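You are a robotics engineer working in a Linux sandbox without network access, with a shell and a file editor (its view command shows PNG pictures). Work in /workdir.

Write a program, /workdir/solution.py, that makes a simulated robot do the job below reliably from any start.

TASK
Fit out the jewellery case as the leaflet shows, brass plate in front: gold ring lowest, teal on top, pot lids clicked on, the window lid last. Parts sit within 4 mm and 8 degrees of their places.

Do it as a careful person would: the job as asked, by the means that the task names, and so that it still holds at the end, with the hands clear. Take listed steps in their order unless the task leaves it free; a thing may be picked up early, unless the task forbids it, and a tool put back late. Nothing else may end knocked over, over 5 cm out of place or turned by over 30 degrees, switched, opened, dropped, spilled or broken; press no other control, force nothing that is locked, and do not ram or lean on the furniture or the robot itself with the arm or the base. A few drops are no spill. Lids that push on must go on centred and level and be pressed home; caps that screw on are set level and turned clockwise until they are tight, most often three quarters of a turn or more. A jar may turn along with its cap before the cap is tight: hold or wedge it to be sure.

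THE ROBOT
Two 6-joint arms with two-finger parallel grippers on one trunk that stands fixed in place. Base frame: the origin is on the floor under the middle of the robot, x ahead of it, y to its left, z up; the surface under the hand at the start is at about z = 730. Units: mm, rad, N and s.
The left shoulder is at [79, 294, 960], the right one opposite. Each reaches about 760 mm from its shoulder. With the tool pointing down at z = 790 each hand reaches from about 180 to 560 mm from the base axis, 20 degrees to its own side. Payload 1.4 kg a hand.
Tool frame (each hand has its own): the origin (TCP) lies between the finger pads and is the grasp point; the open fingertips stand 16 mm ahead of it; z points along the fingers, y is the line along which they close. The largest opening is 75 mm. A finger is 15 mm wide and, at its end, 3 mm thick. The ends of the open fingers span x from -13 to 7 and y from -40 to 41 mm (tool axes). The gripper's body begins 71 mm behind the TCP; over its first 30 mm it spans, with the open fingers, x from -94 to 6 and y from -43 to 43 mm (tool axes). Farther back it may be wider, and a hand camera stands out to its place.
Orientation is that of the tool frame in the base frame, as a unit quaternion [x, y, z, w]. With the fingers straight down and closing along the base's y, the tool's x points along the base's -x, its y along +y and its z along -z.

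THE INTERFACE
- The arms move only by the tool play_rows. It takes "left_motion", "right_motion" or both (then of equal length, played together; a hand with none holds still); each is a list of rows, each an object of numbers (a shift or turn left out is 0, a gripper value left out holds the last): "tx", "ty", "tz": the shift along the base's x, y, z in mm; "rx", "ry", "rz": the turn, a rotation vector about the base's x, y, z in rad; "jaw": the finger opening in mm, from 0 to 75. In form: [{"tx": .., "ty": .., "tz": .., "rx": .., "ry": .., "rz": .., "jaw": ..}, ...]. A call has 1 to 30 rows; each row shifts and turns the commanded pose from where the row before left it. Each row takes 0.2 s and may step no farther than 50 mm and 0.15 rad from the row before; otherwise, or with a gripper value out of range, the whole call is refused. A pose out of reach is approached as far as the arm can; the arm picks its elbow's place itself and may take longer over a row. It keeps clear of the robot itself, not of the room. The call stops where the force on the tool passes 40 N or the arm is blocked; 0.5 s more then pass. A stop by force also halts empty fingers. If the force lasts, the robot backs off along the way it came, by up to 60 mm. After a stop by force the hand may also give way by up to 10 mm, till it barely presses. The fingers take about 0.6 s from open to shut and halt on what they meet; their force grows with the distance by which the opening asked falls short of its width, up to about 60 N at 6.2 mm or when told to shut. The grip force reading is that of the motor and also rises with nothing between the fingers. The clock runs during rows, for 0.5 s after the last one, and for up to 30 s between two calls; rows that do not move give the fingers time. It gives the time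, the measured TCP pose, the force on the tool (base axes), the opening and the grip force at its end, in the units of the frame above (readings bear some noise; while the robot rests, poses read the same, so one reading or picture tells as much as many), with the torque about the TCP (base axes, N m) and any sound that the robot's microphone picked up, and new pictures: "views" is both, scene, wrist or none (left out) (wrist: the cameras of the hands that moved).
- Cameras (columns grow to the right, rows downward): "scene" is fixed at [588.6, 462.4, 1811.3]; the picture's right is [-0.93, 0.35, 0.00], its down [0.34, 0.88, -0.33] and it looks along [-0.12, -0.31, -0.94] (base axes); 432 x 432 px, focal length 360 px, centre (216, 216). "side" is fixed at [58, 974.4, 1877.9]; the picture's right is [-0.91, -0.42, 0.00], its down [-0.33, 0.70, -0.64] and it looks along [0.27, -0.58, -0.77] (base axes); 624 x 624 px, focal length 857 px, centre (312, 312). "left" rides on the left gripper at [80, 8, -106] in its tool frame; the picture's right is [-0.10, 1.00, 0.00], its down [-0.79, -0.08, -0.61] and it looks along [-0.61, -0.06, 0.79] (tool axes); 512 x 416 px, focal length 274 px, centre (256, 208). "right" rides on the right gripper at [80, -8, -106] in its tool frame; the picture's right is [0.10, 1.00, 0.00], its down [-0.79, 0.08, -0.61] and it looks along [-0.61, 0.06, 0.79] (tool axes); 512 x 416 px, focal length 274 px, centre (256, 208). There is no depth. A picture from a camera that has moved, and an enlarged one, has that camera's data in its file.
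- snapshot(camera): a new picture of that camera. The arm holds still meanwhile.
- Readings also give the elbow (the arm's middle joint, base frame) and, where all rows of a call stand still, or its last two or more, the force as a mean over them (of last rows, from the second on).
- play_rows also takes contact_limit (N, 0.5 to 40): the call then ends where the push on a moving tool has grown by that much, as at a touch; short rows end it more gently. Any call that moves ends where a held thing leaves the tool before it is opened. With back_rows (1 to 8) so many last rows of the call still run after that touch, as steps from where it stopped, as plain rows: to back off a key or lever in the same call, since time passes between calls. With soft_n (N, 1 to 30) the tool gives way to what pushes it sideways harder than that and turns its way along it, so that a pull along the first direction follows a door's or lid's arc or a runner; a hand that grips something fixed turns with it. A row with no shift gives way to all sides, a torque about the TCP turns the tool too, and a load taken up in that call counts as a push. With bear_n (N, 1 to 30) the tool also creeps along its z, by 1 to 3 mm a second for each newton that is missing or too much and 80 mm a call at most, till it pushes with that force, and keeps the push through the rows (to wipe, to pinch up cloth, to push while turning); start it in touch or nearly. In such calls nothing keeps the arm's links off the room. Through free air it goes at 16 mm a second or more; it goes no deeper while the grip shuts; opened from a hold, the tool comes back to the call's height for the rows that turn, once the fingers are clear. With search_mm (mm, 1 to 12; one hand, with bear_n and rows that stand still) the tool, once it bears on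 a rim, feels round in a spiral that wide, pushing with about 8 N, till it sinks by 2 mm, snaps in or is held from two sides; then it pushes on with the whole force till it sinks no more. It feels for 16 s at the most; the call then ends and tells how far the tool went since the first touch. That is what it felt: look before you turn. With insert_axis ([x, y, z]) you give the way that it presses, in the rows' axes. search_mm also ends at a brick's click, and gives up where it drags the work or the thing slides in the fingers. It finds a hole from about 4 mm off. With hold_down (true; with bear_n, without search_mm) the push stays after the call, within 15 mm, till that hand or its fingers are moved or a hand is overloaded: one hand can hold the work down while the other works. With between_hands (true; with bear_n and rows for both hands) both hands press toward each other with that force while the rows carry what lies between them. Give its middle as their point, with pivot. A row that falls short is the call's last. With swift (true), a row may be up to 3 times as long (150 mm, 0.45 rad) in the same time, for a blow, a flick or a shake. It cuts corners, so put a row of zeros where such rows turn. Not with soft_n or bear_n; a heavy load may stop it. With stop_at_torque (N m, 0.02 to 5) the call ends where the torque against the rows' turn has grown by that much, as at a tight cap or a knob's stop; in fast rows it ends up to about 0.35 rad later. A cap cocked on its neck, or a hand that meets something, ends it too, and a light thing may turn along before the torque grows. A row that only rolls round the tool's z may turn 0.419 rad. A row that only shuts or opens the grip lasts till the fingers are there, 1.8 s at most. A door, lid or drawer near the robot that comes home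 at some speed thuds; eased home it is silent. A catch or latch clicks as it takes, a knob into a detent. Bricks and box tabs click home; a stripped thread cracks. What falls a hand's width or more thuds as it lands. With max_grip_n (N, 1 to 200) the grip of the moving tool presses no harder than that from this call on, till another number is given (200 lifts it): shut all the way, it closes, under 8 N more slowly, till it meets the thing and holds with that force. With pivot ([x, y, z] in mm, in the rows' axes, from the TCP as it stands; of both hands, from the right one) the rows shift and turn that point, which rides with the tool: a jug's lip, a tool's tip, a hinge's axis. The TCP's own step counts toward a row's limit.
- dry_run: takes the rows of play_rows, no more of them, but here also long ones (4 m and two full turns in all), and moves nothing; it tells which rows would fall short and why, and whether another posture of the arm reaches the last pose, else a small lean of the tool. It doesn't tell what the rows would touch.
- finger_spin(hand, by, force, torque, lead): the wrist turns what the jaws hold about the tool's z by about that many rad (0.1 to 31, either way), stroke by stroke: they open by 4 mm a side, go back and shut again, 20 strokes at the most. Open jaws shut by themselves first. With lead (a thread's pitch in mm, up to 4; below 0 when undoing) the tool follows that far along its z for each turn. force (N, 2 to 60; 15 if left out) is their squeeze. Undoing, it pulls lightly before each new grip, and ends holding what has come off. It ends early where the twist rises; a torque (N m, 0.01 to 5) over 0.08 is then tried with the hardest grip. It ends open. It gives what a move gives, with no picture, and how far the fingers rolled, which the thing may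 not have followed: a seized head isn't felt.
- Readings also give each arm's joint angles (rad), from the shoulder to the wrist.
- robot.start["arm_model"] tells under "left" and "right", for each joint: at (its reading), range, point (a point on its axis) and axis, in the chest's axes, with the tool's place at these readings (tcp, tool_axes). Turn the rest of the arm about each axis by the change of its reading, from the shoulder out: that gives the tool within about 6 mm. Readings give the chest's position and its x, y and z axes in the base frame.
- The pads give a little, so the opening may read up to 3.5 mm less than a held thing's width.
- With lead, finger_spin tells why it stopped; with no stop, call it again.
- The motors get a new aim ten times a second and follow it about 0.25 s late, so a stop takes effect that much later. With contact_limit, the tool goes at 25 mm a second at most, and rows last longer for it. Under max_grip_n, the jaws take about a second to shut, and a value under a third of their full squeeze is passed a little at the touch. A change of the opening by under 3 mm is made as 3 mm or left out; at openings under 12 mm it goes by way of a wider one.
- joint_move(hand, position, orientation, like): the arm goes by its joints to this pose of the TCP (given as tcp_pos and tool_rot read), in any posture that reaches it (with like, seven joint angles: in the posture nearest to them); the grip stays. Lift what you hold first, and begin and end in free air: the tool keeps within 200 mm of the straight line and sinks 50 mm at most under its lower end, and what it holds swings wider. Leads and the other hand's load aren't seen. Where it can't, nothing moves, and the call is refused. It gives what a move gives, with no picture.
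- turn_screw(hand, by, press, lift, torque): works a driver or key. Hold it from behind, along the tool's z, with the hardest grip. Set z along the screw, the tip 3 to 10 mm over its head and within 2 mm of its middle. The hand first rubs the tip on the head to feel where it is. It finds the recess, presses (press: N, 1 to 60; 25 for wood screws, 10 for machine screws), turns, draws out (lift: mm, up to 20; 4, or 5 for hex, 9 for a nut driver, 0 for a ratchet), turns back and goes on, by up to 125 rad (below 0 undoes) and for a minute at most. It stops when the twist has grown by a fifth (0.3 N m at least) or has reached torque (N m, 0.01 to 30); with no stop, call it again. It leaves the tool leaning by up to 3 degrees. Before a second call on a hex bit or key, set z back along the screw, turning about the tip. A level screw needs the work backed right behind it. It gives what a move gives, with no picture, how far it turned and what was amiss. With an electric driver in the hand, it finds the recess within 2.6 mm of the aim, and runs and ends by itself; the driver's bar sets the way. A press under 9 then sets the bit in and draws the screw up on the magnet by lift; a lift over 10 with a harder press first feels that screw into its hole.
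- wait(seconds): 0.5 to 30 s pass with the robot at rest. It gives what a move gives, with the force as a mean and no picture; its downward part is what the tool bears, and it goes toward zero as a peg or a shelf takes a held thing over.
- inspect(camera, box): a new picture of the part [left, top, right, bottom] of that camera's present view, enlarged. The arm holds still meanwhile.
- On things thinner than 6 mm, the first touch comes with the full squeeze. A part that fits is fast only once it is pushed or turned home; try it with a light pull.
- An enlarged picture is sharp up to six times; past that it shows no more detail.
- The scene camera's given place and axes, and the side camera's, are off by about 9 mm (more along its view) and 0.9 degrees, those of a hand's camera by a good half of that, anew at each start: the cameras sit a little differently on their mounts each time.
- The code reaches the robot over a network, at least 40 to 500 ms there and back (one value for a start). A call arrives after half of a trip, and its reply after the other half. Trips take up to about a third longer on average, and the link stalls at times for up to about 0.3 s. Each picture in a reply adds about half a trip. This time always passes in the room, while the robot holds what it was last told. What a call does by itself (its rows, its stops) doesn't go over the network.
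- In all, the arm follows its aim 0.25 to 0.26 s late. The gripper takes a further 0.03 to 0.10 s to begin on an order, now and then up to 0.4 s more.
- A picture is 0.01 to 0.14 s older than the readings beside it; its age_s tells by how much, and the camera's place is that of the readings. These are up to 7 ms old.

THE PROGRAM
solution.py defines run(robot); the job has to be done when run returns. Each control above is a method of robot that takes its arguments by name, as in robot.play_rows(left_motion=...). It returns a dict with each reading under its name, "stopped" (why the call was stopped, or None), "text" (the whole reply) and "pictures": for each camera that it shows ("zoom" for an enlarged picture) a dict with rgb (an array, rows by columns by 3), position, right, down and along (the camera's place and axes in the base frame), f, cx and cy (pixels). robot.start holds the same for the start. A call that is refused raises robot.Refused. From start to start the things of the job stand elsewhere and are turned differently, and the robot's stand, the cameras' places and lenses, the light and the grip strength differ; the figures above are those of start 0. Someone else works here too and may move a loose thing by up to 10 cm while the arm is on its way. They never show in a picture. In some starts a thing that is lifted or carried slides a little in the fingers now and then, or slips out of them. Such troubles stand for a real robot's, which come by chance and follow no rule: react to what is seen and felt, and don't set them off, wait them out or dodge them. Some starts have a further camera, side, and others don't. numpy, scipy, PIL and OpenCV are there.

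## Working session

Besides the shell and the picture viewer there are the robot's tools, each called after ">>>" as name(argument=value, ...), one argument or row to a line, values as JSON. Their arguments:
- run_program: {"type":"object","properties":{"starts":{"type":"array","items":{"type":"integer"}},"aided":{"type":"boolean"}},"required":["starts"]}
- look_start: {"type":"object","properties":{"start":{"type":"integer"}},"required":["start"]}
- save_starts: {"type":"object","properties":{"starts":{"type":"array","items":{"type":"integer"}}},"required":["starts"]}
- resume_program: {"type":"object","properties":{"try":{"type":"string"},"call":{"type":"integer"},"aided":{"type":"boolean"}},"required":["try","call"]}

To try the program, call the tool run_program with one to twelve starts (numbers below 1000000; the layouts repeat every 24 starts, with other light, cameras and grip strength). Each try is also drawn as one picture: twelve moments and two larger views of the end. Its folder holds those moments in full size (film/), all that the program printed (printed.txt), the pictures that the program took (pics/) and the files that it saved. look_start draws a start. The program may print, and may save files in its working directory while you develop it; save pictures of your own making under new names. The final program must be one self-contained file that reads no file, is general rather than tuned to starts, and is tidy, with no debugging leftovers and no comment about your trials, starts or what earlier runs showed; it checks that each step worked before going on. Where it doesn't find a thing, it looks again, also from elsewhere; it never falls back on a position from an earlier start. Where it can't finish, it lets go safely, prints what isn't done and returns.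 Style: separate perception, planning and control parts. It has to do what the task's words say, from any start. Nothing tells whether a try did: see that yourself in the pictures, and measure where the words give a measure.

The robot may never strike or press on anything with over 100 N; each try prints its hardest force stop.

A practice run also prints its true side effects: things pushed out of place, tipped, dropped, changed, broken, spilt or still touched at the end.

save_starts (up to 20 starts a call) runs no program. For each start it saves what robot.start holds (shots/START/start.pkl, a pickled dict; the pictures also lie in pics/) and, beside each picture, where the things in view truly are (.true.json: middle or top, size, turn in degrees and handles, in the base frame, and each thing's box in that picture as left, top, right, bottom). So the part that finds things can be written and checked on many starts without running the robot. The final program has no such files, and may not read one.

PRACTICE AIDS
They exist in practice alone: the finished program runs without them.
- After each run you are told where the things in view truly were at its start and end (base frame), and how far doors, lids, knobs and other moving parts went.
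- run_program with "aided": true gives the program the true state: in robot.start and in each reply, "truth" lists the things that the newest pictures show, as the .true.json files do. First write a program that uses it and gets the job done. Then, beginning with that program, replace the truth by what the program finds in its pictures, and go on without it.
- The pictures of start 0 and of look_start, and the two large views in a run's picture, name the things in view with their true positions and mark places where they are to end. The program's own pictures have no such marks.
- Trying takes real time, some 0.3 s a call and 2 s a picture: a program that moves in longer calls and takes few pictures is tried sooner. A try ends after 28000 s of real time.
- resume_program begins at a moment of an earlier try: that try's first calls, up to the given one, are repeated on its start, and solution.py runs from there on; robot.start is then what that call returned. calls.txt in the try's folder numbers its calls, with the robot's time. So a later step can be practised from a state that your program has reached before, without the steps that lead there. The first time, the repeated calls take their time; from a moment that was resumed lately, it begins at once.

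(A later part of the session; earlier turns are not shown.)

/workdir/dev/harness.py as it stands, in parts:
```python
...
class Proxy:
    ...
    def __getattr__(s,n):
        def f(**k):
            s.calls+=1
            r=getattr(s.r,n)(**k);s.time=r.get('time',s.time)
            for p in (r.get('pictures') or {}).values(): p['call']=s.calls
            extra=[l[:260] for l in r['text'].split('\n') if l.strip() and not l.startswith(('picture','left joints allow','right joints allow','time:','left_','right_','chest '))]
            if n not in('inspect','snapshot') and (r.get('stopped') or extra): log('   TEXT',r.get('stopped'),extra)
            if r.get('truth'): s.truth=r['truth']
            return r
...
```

>>> run_program(
  starts=[0,3,9,12,19,22],
)

```text
start 0: the program ran to its end; ended at 2492 s after 1216 calls; force stops 0; side effects: case lid coral is still touched; picture: runs/024_start0/film.png
truly, at the start (base frame, mm): walnut jewellery case middle [539.0, 170.0, 764.0], turned -89.0 degrees; long divider middle [425.0, 448.0, 758.0], turned -89.0 degrees; short divider middle [385.0, 447.0, 758.0], turned -89.0 degrees; short divider middle [345.0, 447.0, 758.0], turned -89.0 degrees; pink ring roll middle [424.0, -281.0, 754.0], turned 137.0 degrees; pink ring roll middle [612.0, -25.0, 754.0], turned 148.0 degrees; pink ring roll middle [592.0, -152.0, 754.0], turned -84.0 degrees; blue watch pillow middle [335.0, -99.0, 754.0], turned -171.0 degrees; black ring post middle [336.0, 305.0, 758.0], turned -35.0 degrees; gold band ring middle [388.0, 141.0, 740.0], turned 149.0 degrees; silver band ring middle [381.0, 67.0, 740.0], turned -89.0 degrees; teal band ring middle [392.0, 197.0, 740.0], turned 89.0 degrees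; white earring pot middle [499.0, -106.0, 752.0], turned -89.0 degrees; red earring pot middle [513.0, -181.0, 752.0], turned 179.0 degrees; green earring pot middle [498.0, -21.0, 752.0], turned -89.0 degrees; window lid middle [560.0, 450.0, 755.0], turned -89.0 degrees
truly, at the end (base frame, mm): walnut jewellery case middle [540.0, 169.0, 764.0], turned -89.0 degrees; long divider middle [425.0, 448.0, 758.0], turned -89.0 degrees; short divider middle [385.0, 447.0, 758.0], turned -89.0 degrees; short divider middle [345.0, 447.0, 758.0], turned -89.0 degrees; pink ring roll middle [424.0, -281.0, 754.0], turned 137.0 degrees; pink ring roll middle [612.0, -25.0, 754.0], turned 148.0 degrees; pink ring roll middle [592.0, -152.0, 754.0], turned -84.0 degrees; blue watch pillow middle [335.0, -100.0, 754.0], turned -171.0 degrees; black ring post middle [580.0, 170.0, 764.0], turned -62.0 degrees; gold band ring middle [579.0, 170.0, 754.0], turned 15.0 degrees; silver band ring middle [578.0, 170.0, 763.0], turned -60.0 degrees; teal band ring middle [578.0, 170.0, 772.0], turned 90.0 degrees; white earring pot middle [500.0, 244.0, 758.0], turned -28.0 degrees; red earring pot middle [501.0, 168.0, 761.0], turned -123.0 degrees; green earring pot middle [502.0, 93.0, 758.0], turned -150.0 degrees; window lid middle [560.0, 450.0, 755.0], turned -89.0 degrees
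.py", line 2185, in experiment
    checkpoint(job,part);job.fit_in(part)
                         ~~~~~~~~~~^^^^^^
  File "solution.py", line 2095, in fit_in
    raise Trouble(f'the {part.name} could not be brought to its place')
<run_path>.Trouble: the red pot lid could not be brought to its place

start 3: the program ran to its end; ended at 1584 s after 985 calls; force stops 0; side effects: case pot pearl is still touched; case lid pearl is still touched; picture: runs/024_start3/film.png
truly, at the start (base frame, mm): walnut jewellery case middle [494.0, 68.0, 764.0], turned -89.0 degrees; long divider middle [379.0, 345.0, 758.0], turned -89.0 degrees; short divider middle [339.0, 345.0, 758.0], turned -89.0 degrees; short divider middle [299.0, 344.0, 758.0], turned -89.0 degrees; pink ring roll middle [583.0, -282.0, 754.0], turned 144.0 degrees; pink ring roll middle [522.0, -352.0, 754.0], turned -10.0 degrees; pink ring roll middle [375.0, -380.0, 754.0], turned 94.0 degrees; blue watch pillow middle [268.0, -199.0, 752.0], turned 107.0 degrees; black ring post middle [280.0, 204.0, 758.0], turned -164.0 degrees; gold band ring middle [336.0, 24.0, 740.0], turned -89.0 degrees; silver band ring middle [337.0, -36.0, 740.0], turned -89.0 degrees; teal band ring middle [335.0, 84.0, 740.0], turned -89.0 degrees; white earring pot middle [456.0, -208.0, 752.0], turned -89.0 degrees; red earring pot middle [458.0, -293.0, 752.0], turned -89.0 degrees; green earring pot middle [454.0, -123.0, 752.0], turned -89.0 degrees; window lid middle [514.0, 348.0, 755.0], turned -89.0 degrees
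truly, at the end (base frame, mm): walnut jewellery case middle [495.0, 68.0, 764.0], turned -89.0 degrees; long divider middle [379.0, 345.0, 758.0], turned -89.0 degrees; short divider middle [339.0, 345.0, 758.0], turned -89.0 degrees; short divider middle [299.0, 344.0, 758.0], turned -89.0 degrees; pink ring roll middle [583.0, -282.0, 754.0], turned 144.0 degrees; pink ring roll middle [522.0, -352.0, 754.0], turned -10.0 degrees; pink ring roll middle [375.0, -380.0, 754.0], turned 94.0 degrees; blue watch pillow middle [267.0, -199.0, 752.0], turned 106.0 degrees; black ring post middle [535.0, 69.0, 764.0], turned -134.0 degrees; gold band ring middle [535.0, 69.0, 754.0], turned -145.0 degrees; silver band ring middle [534.0, 70.0, 763.0], turned -61.0 degrees; teal band ring middle [533.0, 69.0, 772.0], turned -74.0 degrees; white earring pot middle [455.0, 144.0, 759.0], turned -60.0 degrees; red earring pot middle [456.0, 67.0, 758.0], turned -55.0 degrees; green earring pot middle [458.0, -9.0, 758.0], turned -52.0 degrees; window lid middle [514.0, 348.0, 755.0], turned -89.0 degrees
f.cargo)), speed=12, free=False)
    ~~~~~~~^^^^^^^^^^^^^^^^^^^^^^^^^^^^^^^^^^^^^^^^^^^^^^^^^^^^^^^^^^^^^^^^^^^^^^^^^^^^^^^^^^^^^^^^^^^^^^
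  File "solution.py", line 1549, in go
    raise OutOfReach(f'the {self.side} arm cannot reach so far')
<run_path>.OutOfReach: the right arm cannot reach so far

start 9: the program ran to its end; ended at 1616 s after 893 calls; force stops 0; side effects: none; picture: runs/024_start9/film.png
truly, at the start (base frame, mm): walnut jewellery case middle [394.0, 130.0, 764.0], turned -90.0 degrees; long divider middle [285.0, 410.0, 758.0], turned -90.0 degrees; short divider middle [245.0, 410.0, 758.0], turned -90.0 degrees; short divider middle [205.0, 410.0, 758.0], turned -90.0 degrees; pink ring roll middle [531.0, -310.0, 752.0], turned 55.0 degrees; pink ring roll middle [531.0, -243.0, 752.0], turned -81.0 degrees; pink ring roll middle [450.0, -160.0, 754.0], turned -85.0 degrees; blue watch pillow middle [440.0, -291.0, 754.0], turned 50.0 degrees; black ring post middle [209.0, 252.0, 758.0], turned 171.0 degrees; gold band ring middle [235.0, 90.0, 740.0], turned -90.0 degrees; silver band ring middle [235.0, 30.0, 740.0], turned -90.0 degrees; teal band ring middle [235.0, 150.0, 740.0], turned -90.0 degrees; white earring pot middle [363.0, -135.0, 752.0], turned 21.0 degrees; red earring pot middle [350.0, -230.0, 752.0], turned -90.0 degrees; green earring pot middle [350.0, -60.0, 752.0], turned -90.0 degrees; window lid middle [420.0, 410.0, 755.0], turned -90.0 degrees
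truly, at the end (base frame, mm): walnut jewellery case middle [394.0, 130.0, 764.0], turned -90.0 degrees; long divider middle [285.0, 410.0, 758.0], turned -90.0 degrees; short divider middle [245.0, 410.0, 758.0], turned -90.0 degrees; short divider middle [205.0, 410.0, 758.0], turned -90.0 degrees; pink ring roll middle [531.0, -310.0, 752.0], turned 55.0 degrees; pink ring roll middle [532.0, -244.0, 752.0], turned -81.0 degrees; pink ring roll middle [450.0, -160.0, 754.0], turned -85.0 degrees; blue watch pillow middle [440.0, -291.0, 754.0], turned 50.0 degrees; black ring post middle [434.0, 130.0, 764.0], turned -138.0 degrees; gold band ring middle [432.0, 130.0, 754.0], turned 77.0 degrees; silver band ring middle [432.0, 130.0, 763.0], turned 76.0 degrees; teal band ring middle [432.0, 130.0, 772.0], turned -27.0 degrees; white earring pot middle [355.0, 206.0, 758.0], turned 142.0 degrees; red earring pot middle [355.0, 130.0, 760.0], turned -71.0 degrees; green earring pot middle [355.0, 53.0, 758.0], turned -90.0 degrees; window lid middle [420.0, 410.0, 755.0], turned -90.0 degrees
.py", line 2185, in experiment
    checkpoint(job,part);job.fit_in(part)
                         ~~~~~~~~~~^^^^^^
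  File "solution.py", line 2095, in fit_in
    raise Trouble(f'the {part.name} could not be brought to its place')
<run_path>.Trouble: the red pot lid could not be brought to its place

start 12: the program ran to its end; ended at 2301 s after 1110 calls; force stops 0; side effects: none; picture: runs/024_start12/film.png
truly, at the start (base frame, mm): walnut jewellery case middle [494.0, 130.0, 764.0], turned -90.0 degrees; long divider middle [385.0, 410.0, 758.0], turned -90.0 degrees; short divider middle [345.0, 410.0, 758.0], turned -90.0 degrees; short divider middle [305.0, 410.0, 758.0], turned -90.0 degrees; pink ring roll middle [600.0, -312.0, 754.0], turned 90.0 degrees; pink ring roll middle [288.0, -258.0, 754.0], turned 160.0 degrees; pink ring roll middle [627.0, -218.0, 753.0], turned 73.0 degrees; blue watch pillow middle [445.0, -304.0, 754.0], turned 100.0 degrees; black ring post middle [279.0, 112.0, 758.0], turned 170.0 degrees; gold band ring middle [335.0, 90.0, 740.0], turned -90.0 degrees; silver band ring middle [335.0, 30.0, 740.0], turned -90.0 degrees; teal band ring middle [335.0, 150.0, 740.0], turned -90.0 degrees; white earring pot middle [434.0, -136.0, 752.0], turned 156.0 degrees; red earring pot middle [450.0, -230.0, 752.0], turned -90.0 degrees; green earring pot middle [450.0, -60.0, 752.0], turned -90.0 degrees; window lid middle [520.0, 410.0, 755.0], turned -90.0 degrees
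truly, at the end (base frame, mm): walnut jewellery case middle [496.0, 128.0, 764.0], turned -90.0 degrees; long divider middle [386.0, 409.0, 758.0], turned -90.0 degrees; short divider middle [346.0, 409.0, 758.0], turned -90.0 degrees; short divider middle [306.0, 409.0, 758.0], turned -90.0 degrees; pink ring roll middle [601.0, -313.0, 754.0], turned 90.0 degrees; pink ring roll middle [289.0, -259.0, 754.0], turned 160.0 degrees; pink ring roll middle [629.0, -218.0, 752.0], turned 73.0 degrees; blue watch pillow middle [446.0, -305.0, 754.0], turned 100.0 degrees; black ring post middle [536.0, 129.0, 764.0], turned -149.0 degrees; gold band ring middle [534.0, 129.0, 754.0], turned -61.0 degrees; silver band ring middle [534.0, 129.0, 763.0], turned -61.0 degrees; teal band ring middle [534.0, 129.0, 772.0], turned -61.0 degrees; white earring pot middle [457.0, 204.0, 758.0], turned -144.0 degrees; red earring pot middle [457.0, 128.0, 758.0], turned -5.0 degrees; green earring pot middle [458.0, 51.0, 758.0], turned -79.0 degrees; window lid middle [521.0, 409.0, 755.0], turned -90.0 degrees
.py", line 2185, in experiment
    checkpoint(job,part);job.fit_in(part)
                         ~~~~~~~~~~^^^^^^
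  File "solution.py", line 2095, in fit_in
    raise Trouble(f'the {part.name} could not be brought to its place')
<run_path>.Trouble: the red pot lid could not be brought to its place

start 19: the program ran to its end; ended at 341 s after 119 calls; force stops 0; side effects: none; picture: runs/024_start19/film.png
truly, at the start (base frame, mm): walnut jewellery case middle [604.0, 118.0, 764.0], turned -90.0 degrees; long divider middle [497.0, 399.0, 758.0], turned -90.0 degrees; short divider middle [457.0, 399.0, 758.0], turned -90.0 degrees; short divider middle [417.0, 399.0, 758.0], turned -90.0 degrees; pink ring roll middle [671.0, -116.0, 754.0], turned -68.0 degrees; pink ring roll middle [519.0, -323.0, 754.0], turned -68.0 degrees; pink ring roll middle [731.0, -192.0, 753.0], turned -41.0 degrees; blue watch pillow middle [629.0, -280.0, 754.0], turned -54.0 degrees; black ring post middle [393.0, 269.0, 758.0], turned -160.0 degrees; gold band ring middle [444.0, 79.0, 740.0], turned -90.0 degrees; silver band ring middle [444.0, 19.0, 740.0], turned -90.0 degrees; teal band ring middle [432.0, 136.0, 740.0], turned 93.0 degrees; white earring pot middle [542.0, -139.0, 752.0], turned 50.0 degrees; red earring pot middle [557.0, -242.0, 752.0], turned -90.0 degrees; green earring pot middle [541.0, -54.0, 752.0], turned -68.0 degrees; window lid middle [632.0, 398.0, 755.0], turned -90.0 degrees
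truly, at the end (base frame, mm): walnut jewellery case middle [604.0, 118.0, 764.0], turned -90.0 degrees; long divider middle [497.0, 399.0, 758.0], turned -90.0 degrees; short divider middle [457.0, 399.0, 758.0], turned -90.0 degrees; short divider middle [417.0, 399.0, 758.0], turned -90.0 degrees; pink ring roll middle [671.0, -116.0, 754.0], turned -68.0 degrees; pink ring roll middle [519.0, -323.0, 754.0], turned -68.0 degrees; pink ring roll middle [731.0, -192.0, 753.0], turned -40.0 degrees; blue watch pillow middle [629.0, -280.0, 754.0], turned -54.0 degrees; black ring post middle [645.0, 118.0, 764.0], turned -176.0 degrees; gold band ring middle [603.0, 128.0, 746.0], turned -111.0 degrees; silver band ring middle [444.0, 19.0, 740.0], turned -90.0 degrees; teal band ring middle [432.0, 136.0, 740.0], turned 93.0 degrees; white earring pot middle [542.0, -139.0, 752.0], turned 50.0 degrees; red earring pot middle [557.0, -242.0, 752.0], turned -90.0 degrees; green earring pot middle [541.0, -54.0, 752.0], turned -68.0 degrees; window lid middle [632.0, 398.0, 755.0], turned -90.0 degrees
lf.cargo)), speed=12, free=False)
    ~~~~~~~^^^^^^^^^^^^^^^^^^^^^^^^^^^^^^^^^^^^^^^^^^^^^^^^^^^^^^^^^^^^^^^^^^^^^^^^^^^^^^^^^^^^^^^^^^^^^^
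  File "solution.py", line 1549, in go
    raise OutOfReach(f'the {self.side} arm cannot reach so far')
<run_path>.OutOfReach: the left arm cannot reach so far

start 22: the program ran to its end; ended at 2386 s after 1427 calls; force stops 0; side effects: case pot jade is still touched; case lid jade is still touched; picture: runs/024_start22/film.png
truly, at the start (base frame, mm): walnut jewellery case middle [593.0, 125.0, 764.0], turned -89.0 degrees; long divider middle [480.0, 404.0, 758.0], turned -89.0 degrees; short divider middle [440.0, 403.0, 758.0], turned -89.0 degrees; short divider middle [400.0, 403.0, 758.0], turned -89.0 degrees; pink ring roll middle [651.0, -54.0, 754.0], turned -86.0 degrees; pink ring roll middle [410.0, -239.0, 754.0], turned 6.0 degrees; pink ring roll middle [709.0, -156.0, 754.0], turned 73.0 degrees; blue watch pillow middle [383.0, -62.0, 754.0], turned -119.0 degrees; black ring post middle [409.0, 266.0, 758.0], turned 106.0 degrees; gold band ring middle [434.0, 83.0, 740.0], turned -89.0 degrees; silver band ring middle [435.0, 23.0, 740.0], turned -89.0 degrees; teal band ring middle [434.0, 143.0, 740.0], turned -89.0 degrees; white earring pot middle [567.0, -156.0, 752.0], turned 62.0 degrees; red earring pot middle [547.0, -252.0, 752.0], turned -86.0 degrees; green earring pot middle [551.0, -66.0, 752.0], turned -89.0 degrees; window lid middle [615.0, 405.0, 755.0], turned -89.0 degrees
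truly, at the end (base frame, mm): walnut jewellery case middle [594.0, 124.0, 764.0], turned -89.0 degrees; long divider middle [482.0, 403.0, 758.0], turned -89.0 degrees; short divider middle [442.0, 403.0, 758.0], turned -89.0 degrees; short divider middle [402.0, 402.0, 758.0], turned -89.0 degrees; pink ring roll middle [652.0, -55.0, 754.0], turned -86.0 degrees; pink ring roll middle [412.0, -240.0, 754.0], turned 6.0 degrees; pink ring roll middle [711.0, -156.0, 754.0], turned 73.0 degrees; blue watch pillow middle [384.0, -62.0, 754.0], turned -119.0 degrees; black ring post middle [634.0, 125.0, 764.0], turned 89.0 degrees; gold band ring middle [632.0, 125.0, 754.0], turned -61.0 degrees; silver band ring middle [632.0, 125.0, 763.0], turned -61.0 degrees; teal band ring middle [633.0, 125.0, 772.0], turned -102.0 degrees; white earring pot middle [555.0, 199.0, 758.0], turned 80.0 degrees; red earring pot middle [556.0, 122.0, 758.0], turned -9.0 degrees; green earring pot middle [583.0, 37.0, 816.0], turned -172.0 degrees; window lid middle [617.0, 405.0, 755.0], turned -89.0 degrees
y", line 2185, in experiment
    checkpoint(job,part);job.fit_in(part)
                         ~~~~~~~~~~^^^^^^
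  File "solution.py", line 2095, in fit_in
    raise Trouble(f'the {part.name} could not be brought to its place')
<run_path>.Trouble: the green pot lid could not be brought to its place
```

```bash
cd /workdir; for s in 0 3 9 12 19 22; do echo "== $s"; grep -E "===|TROUBLE|LOST|TEXT|examine|pressed|restart" runs/024_start$s/out.txt | cut -c1-190 | awk 'NR<=46' | grep -v "=== " | head -40; done
```

```text
== 0
80|  examine ring post left 71 211 [ 0.1 -0.8 -0.1  0.0  0.1 -0.0]
115| TROUBLE the left arm cannot reach so far
126| TROUBLE the fingers did not close on the gold ring
137| TROUBLE the fingers did not close on the gold ring
182|  examine gold ring left 77 67 [ 1.9 -0.9 -2.1  0.1  0.6  0.0]
184|  examine gold ring left 61 212 [ 1.2 -0.9  0.3 -0.9 -1.0  0.0]
196|    restart left [ 579.8  165.5  831.7]
221|  examine silver ring left 73 100 [-0.9 -0.5 -2.4  0.3 -2.0  0.0]
260|  examine teal ring left 67 121 [-2.2 -0.3  0.2 -4.5  3.4 -0.0]
306|  examine green pot left 75 192 [ 0.5  1.5 -0.2  0.8 -0.3 -0.0]
349|  examine red pot left 51 200 [ 3.8 -0.5  1.7 -1.0 -5.3 -0.0]
352|  examine red pot left 42 457 [ 0.7 -0.9  1.1 -1.1  0.2 -0.0]
400|  examine white pot left 49 213 [-0.8 -0.6  0.2 -0.1  3.3  0.0]
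437|   pressed [-0.6  0.1 -2.0 -1.5 -1.3 -2.2] [ 6.5 -3.2  6.2]
438|    TEXT None ['heard: snap']
438|   pressed [-1.8  0.3 -3.7 -2.2  1.1 -2.9] [ 6.1 -3.1 12.4]
439|   pressed [-4.6  1.3 -6.7 -0.7  7.8 -3.2] [ 5.3 -2.2 17.8]
440|   pressed [-6.6  1.6 -8.4 -1.2 13.9 -4.1] [ 2.7 -1.3 22.1]
447|  examine green pot lid left 54 172 [ 0.4  0.9  0.7  0.3  0.0 -0.0]
495|    TEXT None ['heard: snap']
495|   pressed [-0.4 -0.3 -2.1 -2.2  3.9 -8.0] [-7.4  1.3 15.2]
496|   pressed [-0.8 -0.2 -3.8 -1.6  6.7 -8.0] [-4.4  0.4 21.8]
497|   pressed [-2.4 -0.7 -7.2 -4.6 15.6 -8.9] [-3.9  0.4 27.7]
498|    TEXT stopped in row 6 (left hand): the arm was blocked (hand on something outside); the commanded pose is now the measured one ['stops so far: 1', 'stopped in row 6 (left hand): the 
498|    restart left [ 501.3  165.2  793.4]
499|    TEXT None ['stops so far: 1']
499| TROUBLE the left arm stopped: stopped in row 6 (left hand): the arm was blocked (hand on something outside); the commanded pose is now the measured one
500|    TEXT None ['stops so far: 1']
501|    TEXT None ['stops so far: 1']
502|    TEXT None ['stops so far: 1']
503|    TEXT None ['stops so far: 1']
504|    TEXT None ['stops so far: 1']
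508|    TEXT None ['stops so far: 1']
509|    TEXT None ['stops so far: 1']
510|    TEXT None ['stops so far: 1']
511|    TEXT None ['stops so far: 1']
515|    TEXT None ['stops so far: 1']
== 3
73|  examine ring post left 67 211 [ 0.5 -0.8 -0.1  0.1 -0.0  0.0]
116|  examine gold ring left 65 64 [ 2.0 -2.0 -2.4  0.9  0.6 -0.0]
117|    restart left [ 518.2   77.4  845.7]
120|  examine gold ring left 59 217 [ 2.2 -0.8  0.7 -1.2 -0.7 -0.0]
159|  examine silver ring left 76 105 [ 0.6  0.1 -2.4 -1.2 -1.3  0.0]
194|  examine teal ring left 81 119 [-2.0  1.1 -0.7  0.8  2.4 -0.0]
240|  examine green pot right 58 231 [ 0.3 -0.9  2.3 -1.6 -0.8  0.0]
282|  examine red pot right 74 257 [-0.2  0.0  0.3  0.1  0.4  0.0]
328|  examine white pot right 68 254 [ 0.6 -1.2  0.4 -0.0  0.2  0.0]
447|    TEXT None ['heard: snap']
447|   pressed [-0.5 -0.3 -1.7 -3.4  2.6  0.6] [-3.1 -2.3 11.7]
448|   pressed [-1.0 -0.9 -3.0 -7.8  4.3  2.0] [-6.2 -4.0 19.0]
449|   pressed [ -2.4  -1.5 -12.1 -15.9  13.1   3.1] [-2.3 -1.4 24.6]
450|   pressed [ -5.5  -3.9 -21.7 -27.3  27.7   3.3] [-0.8 -0.9 28.0]
457|  examine green pot lid right 56 154 [ 0.3  0.0 -0.4 -0.5  2.5  0.0]
526|   pressed [-0.4  0.2 -3.2  1.6  3.1 -9.0] [-1.9  2.2 15.6]
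527|    TEXT None ['heard: snap']
527|   pressed [-0.8  0.4 -5.5  3.4  6.0 -9.5] [-1.9  2.3 22.1]
528|   pressed [ -3.2   1.2 -11.6  10.0  18.1 -10.6] [-3.3  3.1 27.3]
529|    TEXT stopped in row 6 (left hand): the arm was blocked; the commanded pose is now the measured one ['stops so far: 1', 'stopped in row 6 (left hand): the arm was blocked; the command
529|    restart left [ 452.2   61.6  786.3]
530|    TEXT None ['stops so far: 1']
530| TROUBLE the left arm stopped: stopped in row 6 (left hand): the arm was blocked; the commanded pose is now the measured one
531|    TEXT None ['stops so far: 1']
532|    TEXT None ['stops so far: 1']
533|    TEXT None ['stops so far: 1']
533|    restart right [ 237.7 -557.9 1010.6]
534|    TEXT None ['stops so far: 1']
535|    TEXT None ['stops so far: 1']
536|    TEXT None ['stops so far: 1']
537|    TEXT None ['stops so far: 1']
541|    TEXT None ['stops so far: 1']
542|    TEXT None ['stops so far: 1']
543|    TEXT None ['stops so far: 1']
544|    TEXT None ['stops so far: 1']
548|    TEXT None ['stops so far: 1']
549|    TEXT None ['stops so far: 1']
== 9
34| TROUBLE the ring post is not under the hand
123|  examine ring post left 76 138 [-0.9  0.2  1.0 -0.4 -0.1  0.0]
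154|  examine gold ring left 75 82 [-2.1  0.6 -2.8 -0.4 -1.1 -0.0]
156|  examine gold ring left 63 169 [-2.5  0.1 -1.1 -4.1  1.7 -0.0]
189|  examine silver ring left 75 105 [-2.6  0.8 -2.0  1.2  0.4 -0.0]
191|  examine silver ring left 68 208 [-2.9  0.2 -0.9 -3.5  2.1 -0.0]
225|  examine silver ring left 73 119 [-0.6  0.4 -2.3  1.4 -0.9 -0.0]
261|  examine teal ring left 86 104 [-2.1  1.0 -1.8  1.6 -0.7 -0.0]
263|  examine teal ring left 68 225 [-2.4  0.5 -0.8 -2.5  1.7 -0.0]
305|  examine green pot right 65 192 [-0.4 -0.9 -0.3 -0.8  0.4  0.0]
352|  examine red pot right 44 209 [-0.4 -0.4 -0.7 -0.3  1.2  0.0]
402|  examine white pot left 45 197 [-0.4  1.8  0.1  3.0  1.0 -0.0]
433|   pressed [-0.2 -0.2 -1.1 -1.1  1.7 -4.4] [-2.0 -1.3 11.4]
434|    TEXT None ['heard: snap']
434|   pressed [-0.5 -0.5 -3.5 -3.6  4.0 -5.1] [-3.6 -3.0 18.4]
435|   pressed [-1.4 -1.6 -6.2 -7.8  7.7 -5.6] [-0.3  0.1 24.8]
436|   pressed [ -3.2  -3.6 -14.6 -18.9  17.4  -5.6] [  0.2   1.2  28.6]
443|  examine green pot lid right 30 146 [-0.7 -0.2 -0.4  2.5  2.8 -0.0]
445|  examine green pot lid right 53 320 [-0.4 -0.8  0.4  0.2  1.3  0.0]
482|    TEXT None ['heard: snap']
482|   pressed [-0.2  0.3 -1.3  1.4  2.2 -4.1] [  0.2   0.4  13.2]
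483|   pressed [-0.3  0.4 -2.1  1.4  2.2 -4.1] [ 0.3 -0.7 18.7]
484|   pressed [-0.5  0.5 -3.3  1.9  3.2 -4.1] [-0.8 -0.3 26.8]
485|   pressed [-3.8  2.4 -7.7  9.7 16.9 -4.1] [-0.3  0.0 30.8]
492|  examine red pot lid left 4 156 [-0.7  0.7 -0.7  0.8  0.6  0.0]
494|  examine red pot lid left 4 343 [-0.8  0.6 -0.2  0.1  0.3 -0.0]
528|   pressed [-0.0  0.0 -0.5  0.3  0.4 -0.0] [-0.7  0.9 14.5]
529|   pressed [-0.3  0.3 -2.5  2.2  3.0 -7.8] [-0.3  1.8 20.7]
530|   pressed [ 0.2  1.1 -6.3  9.0  3.9 -7.6] [-1.0  2.8 27.3]
531|   pressed [ -2.0   2.6 -10.2  16.5  14.1  -7.6] [-0.5  1.6 30.9]
538|  examine red pot lid left 4 167 [ 0.1  0.9  1.2 -3.8  3.7 -0.0]
540|  examine red pot lid left 4 350 [-0.1  0.9  1.8 -4.6  4.2  0.0]
569|   pressed [-0.5  0.6 -1.2  1.2  2.9  1.0] [-1.8  0.5 14.5]
570|   pressed [-1.4  1.1 -2.1  2.9  6.1  1.5] [-1.1 -0.3 21.3]
571|   pressed [-3.0  2.0 -4.1  6.6 12.5  1.5] [-1.3  0.3 28.5]
572|   pressed [ -4.7   3.5 -13.2  12.8  24.5   6.1] [ 1.7 -0.4 28.9]
579|  examine red pot lid left 5 155 [-1.2  1.4  0.8 -0.4 -2.3  0.0]
== 12
78|  examine ring post left 72 184 [ 0.3  0.8  1.3 -0.1 -0.5  0.0]
110|  examine gold ring left 75 68 [-2.0  1.3 -2.4  2.1  0.4 -0.0]
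112|  examine gold ring left 58 202 [-1.6  1.1  0.4 -0.9 -1.1 -0.0]
149|  examine silver ring left 77 76 [-2.5  0.2 -2.4 -0.5 -0.2  0.0]
151|  examine silver ring left 65 212 [-1.8  1.2  0.8 -0.4 -2.3  0.0]
190|  examine teal ring left 66 123 [-2.5  1.5  1.0  4.6  1.8  0.0]
192|  examine teal ring left 60 236 [-2.2  0.8  0.2  0.7  1.4 -0.0]
243|  examine green pot right 63 259 [ 0.2 -0.2 -0.2 -1.3  0.8  0.0]
290|  examine red pot right 66 215 [ 0.1  0.2 -0.4 -0.1  0.2  0.0]
337|  examine white pot left 66 229 [-1.0 -1.5  0.3 -0.8  1.3 -0.0]
342| TROUBLE the green pot lid is not under the hand
351| TROUBLE the green pot lid is not under the hand
360| TROUBLE the green pot lid is not under the hand
402|   pressed [-0.6 -0.2 -0.6  2.1  0.5 -4.6] [-1.5  0.8 13.5]
403|   pressed [-1.2 -0.4 -1.5  2.1  2.8 -5.9] [-3.6  2.5 22.1]
404|   pressed [-6.1  2.0 -8.5 11.1 22.8 -7.4] [-1.0  1.4 26.9]
405|    TEXT stopped in row 5 (left hand): the arm was blocked (hand on something outside); the commanded pose is now the measured one ['stops so far: 1', 'stopped in row 5 (left hand): the 
405|    restart left [ 457.8   55.5  790.9]
406|    TEXT None ['stops so far: 1']
406| TROUBLE the left arm stopped: stopped in row 5 (left hand): the arm was blocked (hand on something outside); the commanded pose is now the measured one
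407|    TEXT None ['stops so far: 1']
408|    TEXT None ['stops so far: 1']
409|    TEXT None ['stops so far: 1']
410|    TEXT None ['stops so far: 1']
411|    TEXT None ['stops so far: 1']
415|    TEXT None ['stops so far: 1']
416|    TEXT None ['stops so far: 1']
417|    TEXT None ['stops so far: 1']
418|    TEXT None ['stops so far: 1']
422|    TEXT None ['stops so far: 1']
423|    TEXT None ['stops so far: 1']
424|    TEXT None ['stops so far: 1']
425|    TEXT None ['stops so far: 1']
426|    TEXT None ['stops so far: 1']
427|    TEXT None ['stops so far: 1']
428|    TEXT None ['stops so far: 1']
429|    TEXT None ['stops so far: 1']
433|    TEXT None ['stops so far: 1']
== 19
80|  examine ring post left 69 165 [-0.1 -0.2 -1.4 -0.1  0.0  0.0]
117| TROUBLE the left arm cannot reach so far
== 22
74|  examine ring post left 71 163 [-0.5 -0.4 -0.4  0.2  0.1 -0.0]
112|  examine gold ring left 70 73 [-1.1 -0.1 -2.4 -0.3  0.4 -0.0]
152|  examine silver ring left 59 98 [-0.7  0.6 -3.3 -2.7 -7.5  0.0]
154|  examine silver ring left 61 216 [-1.5  1.1 -1.3  2.5  1.8 -0.0]
190|    restart left [ 589.5   87.1  847.4]
193|  examine teal ring left 83 129 [ 0.9  0.6 -2.1  0.4 -0.4 -0.0]
246|  examine green pot left 79 213 [ 0.7  0.5 -0.4  0.0  0.5 -0.0]
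325|  examine red pot left 81 210 [ 0.3 -0.5 -0.4 -0.5  0.6  0.0]
326|    restart left [  253.3   555.0  1004.3]
399|  examine white pot left 68 212 [-0.3  1.0 -0.6  0.8  1.7  0.0]
403| TROUBLE the green pot lid is not under the hand
492|   pressed [-0.4  0.1 -2.8  3.4  6.4 -0.7] [-7.6  3.8 11.9]
493|   pressed [-1.6  0.0 -6.0  7.0 12.7 -3.4] [-5.7  2.8 17.8]
494|   pressed [-3.0  0.8 -9.9 13.6 24.8 -4.6] [-5.6  3.0 23.9]
495|    TEXT stopped in row 5 (left hand): the arm was blocked; the commanded pose is now the measured one ['stops so far: 1', 'stopped in row 5 (left hand): the arm was blocked; the command
495|    restart left [ 548.1   39.7  793.0]
496|    TEXT None ['stops so far: 1']
496| TROUBLE the left arm stopped: stopped in row 5 (left hand): the arm was blocked; the commanded pose is now the measured one
497|    TEXT None ['stops so far: 1']
498|    TEXT None ['stops so far: 1']
499|    TEXT None ['stops so far: 1']
500|    TEXT None ['stops so far: 1']
500|    restart right [ 245.2 -565.6 1006.9]
501|    TEXT None ['stops so far: 1']
502|    TEXT None ['stops so far: 1']
503|    TEXT None ['stops so far: 1']
504|    TEXT None ['stops so far: 1']
505|    TEXT None ['stops so far: 1']
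509|    TEXT None ['stops so far: 1']
510|    TEXT None ['stops so far: 1']
511|    TEXT None ['stops so far: 1']
512|    TEXT None ['stops so far: 1']
516|    TEXT None ['stops so far: 1']
517|    TEXT None ['stops so far: 1']
518|    TEXT None ['stops so far: 1']
519|    TEXT None ['stops so far: 1']
520|    TEXT None ['stops so far: 1']
524|    TEXT None ['stops so far: 1']
```

```bash
cd /workdir; sed -i "s/'time:','left_'/'time:','stops so far','left_'/" dev/harness.py; for s in 0 3 9 12 19 22; do grep END runs/024_start$s/out.txt; ls -l --time-style=full-iso runs/024_start$s/out.txt runs/024_start$s/k | awk '{print $7}' | grep : | sort | sed -n '1p;$p' | tr '\n' ' '; done; echo; grep "===" runs/024_start9/out.txt; L(){ grep -v "stops so far: [0-9]*'\]" runs/024_start$1/out.txt | cut -c1-130 | awk -F'|' "\$1>=$2 && \$1<=$3"; }; echo; L 19 80 119; echo; L 0 100 137
```

```text
1216| END sim 2491 real 4747 cpu 351
22:44:42.520753884 23:57:06.304558810 985| END sim 1584 real 3146 cpu 299
22:45:10.640752622 23:31:03.768628982 893| END sim 1615 real 2783 cpu 347
22:45:11.604752578 23:24:58.620645380 1110| END sim 2300 real 4538 cpu 354
22:44:51.260753492 23:53:38.184568156 119| END sim 341 real 659 cpu 131
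22:44:47.648753654 22:48:58.968742368 1427| END sim 2386 real 5178 cpu 338
00:00:05.863997948 23:59:16.926316108 
29| === 3 ring post  sim 142 real 396 cpu 115
123| === 8 gold ring  sim 336 real 630 cpu 141
156| === 9 silver ring  sim 390 real 722 cpu 148
225| === 10 teal ring  sim 499 real 876 cpu 162
263| === 11 green pot  sim 560 real 961 cpu 171
305| === 12 red pot  sim 626 real 1047 cpu 182
352| === 13 white pot  sim 692 real 1148 cpu 192
402| === 14 green pot lid  sim 771 real 1244 cpu 202
445| === 15 red pot lid  sim 851 real 1363 cpu 214

80|   case 71 1217 [ 1.0  0.6  0.9  0.6 -5.7 -1.5]
80|  examine ring post left 69 165 [-0.1 -0.2 -1.4 -0.1  0.0  0.0]
80| === 8 gold ring  sim 269 real 560 cpu 124
80|  plan gold ring L w24 o44 s30/30 h0 t0 c2.2
81|   spot gold ring 70 81 [12.7 10.5  0.7 -0.3 -0.8  0.2]
81|   spot silver ring 62 73 [11.9 11.7  2.7 -0.2 -0.0  0.0]
81|   spot green pot 73 67 [ 9.4 -5.9 -4.6  0.3  0.5 -0.0]
81|   spot red pot lid 72 89 [-1.1 -1.7  0.7 -0.6 -0.1 -0.0]
81|  plan gold ring L w24 o44 s31/30 h0 t0 c2.3
82|   spot gold ring 71 89 [ 0.7 -1.6  1.0 -0.5 -0.7  0.0]
82|   spot silver ring 62 67 [ 0.1 -0.5  1.9 -0.2  0.0  0.0]
82|   spot green pot 73 51 [ 0.2 -1.4  1.9 -0.0 -0.1  0.0]
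82|   spot red pot lid 72 93 [ 1.7 -2.8  0.2 -0.5 -0.1 -0.1]
85|   spot gold ring 67 136 [-3.2  2.2  4.2  0.2  1.1 -0.7]
87|    trim 2 [ 0.3  0.1 -1.3  0.3  7.4 -0.2]
88|    sink 4.7 [ 1.3 -0.2  0.5 -1.9  5.6  1.9] 2.9
89|    sink 2.5 [ 0.3  0.3 -2.5  0.4 10.5  1.6] 4.4
90|    sink 2.2 [ 0.1  0.4 -2.2  0.8 10.6  1.1] 8.3
91|    sink 1.9 [ 0.2  0.3 -1.9  0.9 10.8  1.1] 9.2
92|   gap 22.6 of 24 27.9
96|   case 63 1079 [ 1.6 -1.0 -0.7 -5.3  2.5 -5.8]
96|   load 68 177 [ 2.6 -0.2  1.7 -2.2 23.4  2.3] gap 22.6
96|   onto 70 134 [ 0.8 -0.4  0.3  3.1  5.9 -0.2]
96|   line up [  4.1  -0.1 -21.7 -11.5 -16.8   0.1]
100|    trim 2 [-0.9 -0.7 -0.7  6.3 15.1 10.7]
102|   case 65 1180 [ 0.0 -0.3  2.5 -0.2  5.5 -1.7]
102|   load 70 189 [  0.4   0.0  -1.6   2.3 -98.5  -2.0] gap 22.6
102|   onto 69 145 [ 0.2  0.1  0.4 -0.5  2.1  0.0]
102|   line up [  0.8  -1.3  -0.5  34.0 115.0  -0.8]
105|    trim 2 [ 2.5 -1.4  0.6 22.7 70.1 10.9]
106|    sink 40.2 [-1.1 -0.5 -5.1 22.6 66.8 11.7] 0.1
107|    sink 39.4 [-1.3  0.5 -6.1 25.6 60.8 21.3] 0.2
108|    sink 34.4 [ 1.4 -0.7  2.0 18.8 40.8 23.6] -0.3
109|    sink 33.3 [-1.1 -0.1 -5.9 18.8 46.6 26.7] 3.9
110|    sink 35.5 [-3.5  0.5 -9.2 21.3 56.1 26.8] 5.4
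111|    sink 22.1 [ 1.7 -0.5 10.5 17.4 31.1 28.2] 5.0
112|    sink -4.5 [ 17.2  -3.9  19.6   3.1 -40.2  30.1] 6.9
114|   case 44 1055 [ 8.4 -3.0 -3.2  3.1 -6.0  5.9]
114|   load 22 169 [ -0.9  -0.6   0.2  -3.4 -40.7   2.6] gap 22.6
114|   onto 39 75 [ 0.5  0.1  0.1  0.0  3.3 -0.0]
114|   seated [-26.0   6.6  -2.6  -5.2  46.4  -0.0]
117| TROUBLE the left arm cannot reach so far
119| Traceback (most recent call last):
119| END sim 341 real 659 cpu 131

101|   case 74 1229 [ 0.2  0.3  1.5  1.6  2.8  0.1]
101|   load 80 193 [ -0.3  -0.0   0.2   0.9 -33.0  -0.4] gap 22.1
101|   onto 83 179 [ 0.1  0.0 -0.0  1.4 -0.1 -0.0]
101|   line up [-0.6  0.2 -0.1 14.1 48.4  0.1]
104|    trim 2 [-1.0  0.3 -1.2  6.1 13.0  0.3]
105|    sink 30.3 [ 2.7 -0.9  2.6 -0.8 -8.2  8.7] -0.7
106|    sink 26.9 [ 0.1 -0.1 -3.6  0.7 -6.4  3.7] 0.7
107|    sink 19.5 [-1.6  0.1  0.4 -1.2 -9.6  3.2] 0.5
108|    sink 12.5 [ -1.4   0.4   0.0  -1.6 -18.2  -3.5] 1.4
109|    sink 3.8 [  0.6  -0.2   1.7  -5.3 -31.5  -3.7] 1.0
110|    sink -2.2 [  0.1  -0.4   2.2  -7.8 -34.9  -4.0] 1.5
112|   case 66 1040 [-0.1  0.2 -0.3 -4.0 -0.4 -1.5]
112|   load 63 128 [ -0.1   0.2  -0.2  -3.4 -14.9   1.4] gap 22.1
112|   onto 83 116 [-0.7  0.5 -0.2  0.0 -2.4  0.0]
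112|   seated [ 0.9 -0.0 -2.8 12.3 20.0 -0.0]
115| TROUBLE the left arm cannot reach so far
118|  plan gold ring L w24 o44 s21/23 h3 t0 c1.9
119|   spot gold ring 48 61 [-2.1 -0.1 -3.2 -0.3 -0.5  0.1]
119|   spot ring roll 68 29 [ 4.1 -3.1  3.8  1.7 -0.6  4.1]
122|   spot gold ring 68 100 [ 1.9 -0.8  0.5 -0.5 -1.2  0.0]
123|    trim 1 [-0.5  0.1  1.3 -5.1 -1.7  0.5]
124|    sink 3.4 [ 0.8 -0.1 -0.6 -6.0 -6.1  0.5] 3.1
125|    sink -1.6 [ 0.3  0.0  1.6 -3.4  4.4  0.6] 3.1
126|   gap 41.6 of 24 26.8
126| TROUBLE the fingers did not close on the gold ring
129|  plan gold ring L w24 o44 s16/15 h0 t0 c4.6
130|   spot gold ring 62 46 [ 0.1  1.2 -2.4  0.0  0.1  0.0]
133|   spot gold ring 65 71 [-1.2  0.2  2.6  0.0  0.5 -0.0]
134|    trim 1 [-0.3  0.5  0.1  4.5  7.9  4.1]
135|    sink 5.1 [-0.4  0.5 -0.9  6.3 12.6  0.9] -1.4
136|    sink 0.0 [ 0.2 -0.3 -0.0  4.8 14.9 -3.9] -1.9
137|   gap 40.8 of 24 27.2
137| TROUBLE the fingers did not close on the gold ring
```

```bash
cd /workdir; L(){ grep -v "stops so far: [0-9]*'\]" runs/024_start$1/out.txt | cut -c1-130 | awk -F'|' "\$1>=$2 && \$1<=$3"; }; L 12 337 404; L 9 29 36; python3 - <<'E'
import cv2,numpy as np
def t(run,c,k=0):
    im=cv2.imread(f'/workdir/runs/024_start{run}/k/{c:04d}.jpg');return im[:416,512*k:512*k+512]
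import os
print(sorted(os.listdir('/workdir/runs/024_start12/k'))[60:90])
cv2.imwrite('/workdir/tmp/m.png',np.vstack([np.hstack([t(12,342),t(9,34),t(9,492,1)]),np.hstack([t(22,403),t(9,443,1),t(0,349,1)])]))
E
```

```text
337|   case 71 843 [-2.0 -0.3 -0.4 -2.8 -7.7 -4.6]
337|  examine white pot left 66 229 [-1.0 -1.5  0.3 -0.8  1.3 -0.0]
337| === 14 green pot lid  sim 771 real 1247 cpu 175
337|  plan green pot lid R w44 o64 s22/23 h0 t0 c0.6
339|   spot green pot lid 71 108 [-4.5  1.7 -0.6 -0.1  0.7 -0.1]
339|   spot red pot lid 19 98 [ 0.5  5.2  0.6  0.4 -0.1  0.2]
342|   spot green pot lid 34 195 [ 0.5  1.0 -0.2  0.6 -0.6 -0.5]
342| TROUBLE the green pot lid is not under the hand
345|  plan green pot lid L w44 o64 s22/23 h0 t0 c0.6
348|   spot green pot lid 80 101 [ 4.0 -1.8  1.8 -0.0 -0.3  0.0]
348|   spot ring roll 70 92 [ 5.1 -0.8  0.5 -1.3 -0.4  1.0]
348|   spot pillow 75 46 [ 3.2  1.1  2.7  0.6  1.3  2.6]
348|   spot white pot lid 72 86 [ 0.6  1.6  1.2  0.2  0.1 -0.2]
351|   spot green pot lid 37 195 [-1.1 -1.3 -0.5 -0.8 -0.5  0.5]
351| TROUBLE the green pot lid is not under the hand
354|  plan green pot lid R w44 o64 s22/23 h0 t0 c0.7
357|   spot green pot lid 78 107 [-4.5  0.9 -1.7  0.2  0.5 -0.2]
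357|   spot pillow 73 45 [-6.1  4.2 -0.7 -0.9  1.4 -5.2]
357|   spot red pot lid 76 134 [-0.1  3.9  0.4 -0.0  0.9 -0.7]
357|   spot white pot lid 77 114 [-4.7  0.9 -1.8  0.2  0.3 -0.4]
360|   spot green pot lid 35 197 [ 0.7  1.4 -0.5  0.1 -0.7 -0.1]
360| TROUBLE the green pot lid is not under the hand
363|  plan green pot lid L w44 o64 s23/23 h0 t0 c0.7
366|   spot green pot lid 78 112 [ 4.0 -1.5  1.4  0.1 -0.3 -0.1]
366|   spot ring roll 78 55 [-0.4  2.3  2.0  0.2 -0.5 -0.2]
366|   spot white pot lid 71 84 [ 4.2 -2.0  1.5 -0.3 -0.1  0.3]
369|   spot green pot lid 58 200 [-1.3 -1.5 -0.5 -1.1 -0.2  0.9]
372|    trim 3 [ 0.4 -0.8  0.5 -0.7 -6.5 -0.6]
373|    sink 4.6 [-0.0 -0.6 -1.4  7.5  0.6  2.5] -3.2
374|    sink 2.6 [-1.1  0.3 -2.6 15.1  6.2  1.8] -2.0
375|    sink -1.5 [ 2.4 -1.7  1.5  6.9  5.7 -1.5] -1.8
376|   gap 42.8 of 44 25.9
379|   helper [-122.0 -312.3  183.4]
382|   case 77 1481 [ 1.8 -1.7  1.0  0.7  2.3  4.5]
383|   case 59 1220 [-1.4  1.6  0.5 10.0  3.7 -2.9]
383|   load 53 372 [ -0.8  -0.2  -1.9  27.6   4.1 -20.4] gap 42.8
383|   onto 83 345 [ 0.2  0.6  0.3 15.7 -3.7 -0.3]
383|   line up [  2.5  -2.2 -36.6  19.7 -24.0   0.1]
387|    trim 2 [  0.3  -0.4   1.7  -2.6   0.6 -31.3]
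389|   case 78 1487 [ 0.3  0.9  0.3  0.5  0.1  1.7]
390|   case 62 842 [-1.8  2.6 -0.8 10.2  0.3 -1.9]
390|   load 63 353 [-0.4 -0.3  0.2  9.5 -8.7 -7.0] gap 42.8
390|   onto 81 156 [ 0.3 -0.0 -0.2  3.9 -5.0  0.2]
390|   line up [ 0.8  0.8  1.0 12.1 -1.0  0.0]
393|    trim 2 [ 0.5 -0.1  1.4  5.9  4.1 -7.2]
394|    sink 8.1 [-1.1 -0.0 -3.0 10.0 19.3 -8.2] -2.2
395|    sink 5.2 [ -0.8   0.6  -1.6  19.6  25.1 -19.3] -0.8
396|    sink 4.5 [ -0.1   1.0  -3.9  20.5  22.7 -23.1] 3.6
397|    sink 4.4 [ -0.4   1.1  -2.8  18.5  26.0 -15.0] 5.7
398|    sink 3.7 [-0.2  1.0 -2.4 14.8 27.2 -6.0] 7.9
400|   case 76 1439 [-0.7  0.1 -1.0  2.0  2.0  1.5]
401|   case 62 725 [-0.3  2.3 -0.3  8.6 -0.9 -5.3]
401|   load 64 326 [ 0.0  0.0 -0.2  2.7 -0.7 -2.0] gap 42.8
401|   onto 83 119 [ 0.2 -0.2 -0.1  3.3 -3.7  0.0]
401|   seated [  0.6  -0.6   3.9 -19.6 -27.5  -0.0]
402|   pressed [-0.6 -0.2 -0.6  2.1  0.5 -4.6] [-1.5  0.8 13.5]
403|   pressed [-1.2 -0.4 -1.5  2.1  2.8 -5.9] [-3.6  2.5 22.1]
404|   pressed [-6.1  2.0 -8.5 11.1 22.8 -7.4] [-1.0  1.4 26.9]
29|   find window lid 84 [ 427.3  407.6  733.1] 0
29|   find divider rack 78 [ 252.1  410.5  734.2] 1
29|   find pillow 79 [ 446.3 -297.0  739.1] 5
29|   find green pot 78 [351.3 -66.2 734.5] 0
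29|   find red pot 76 [ 355.9 -234.9  732.4] 0
29|   find teal ring 75 [ 241.3  149.7  728.4] 0
29|   find ring roll 72 [ 534.8 -315.1  730.4] 9
29|   find gold ring 71 [ 240.6   88.0  728.3] 0
29|   find white pot lid 70 [ 263.3 -236.6  736.7] 0
29|   find red pot lid 70 [260.2 -65.0 737.6] 0
29|   find ring roll 69 [ 536.4 -247.9  729.6] 6
29|   find ring roll 69 [ 453.7 -163.4  731.3] 3
29|   find ring post 69 [ 213.8  250.8  730.6] 1
29|   find green pot lid 66 [ 277.1 -167.4  736.5] 0
29|   find silver ring 60 [ 237.6   26.6  732.4] 0
29|   find white pot 59 [ 365.2 -144.3  736.9] 1
29| === 3 ring post  sim 142 real 396 cpu 115
29|  plan ring post L w15 o35 s16/15 h0 t0 c0.9
31|   spot ring post 69 69 [ 0.6 -0.9 -0.8 -1.4  0.1  0.0]
31|   spot gold ring 76 48 [-0.4 -4.3 -1.0 -0.0  0.1  0.0]
31|   spot teal ring 72 44 [-0.7 -3.5 -0.2 -0.1  0.0  0.0]
34|   spot ring post 0 170 [-0.3 -4.9  4.4 -2.2 -1.2  0.2]
34| TROUBLE the ring post is not under the hand
['0360.jpg', '0366.jpg', '0369.jpg', '0383.jpg', '0390.jpg', '0401.jpg', '0414.jpg', '0421.jpg', '0432.jpg', '0445.jpg', '0460.jpg', '0467.jpg', '0479.jpg', '0490.jpg', '0491.jpg', '0494.jpg', '0505.jpg', '0511.jpg', '0518.jpg', '0531.jpg', '0551.jpg', '0564.jpg', '0568.jpg', '0574.jpg', '0588.jpg', '0599.jpg', '0601.jpg', '0618.jpg', '0622.jpg', '0633.jpg']
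```

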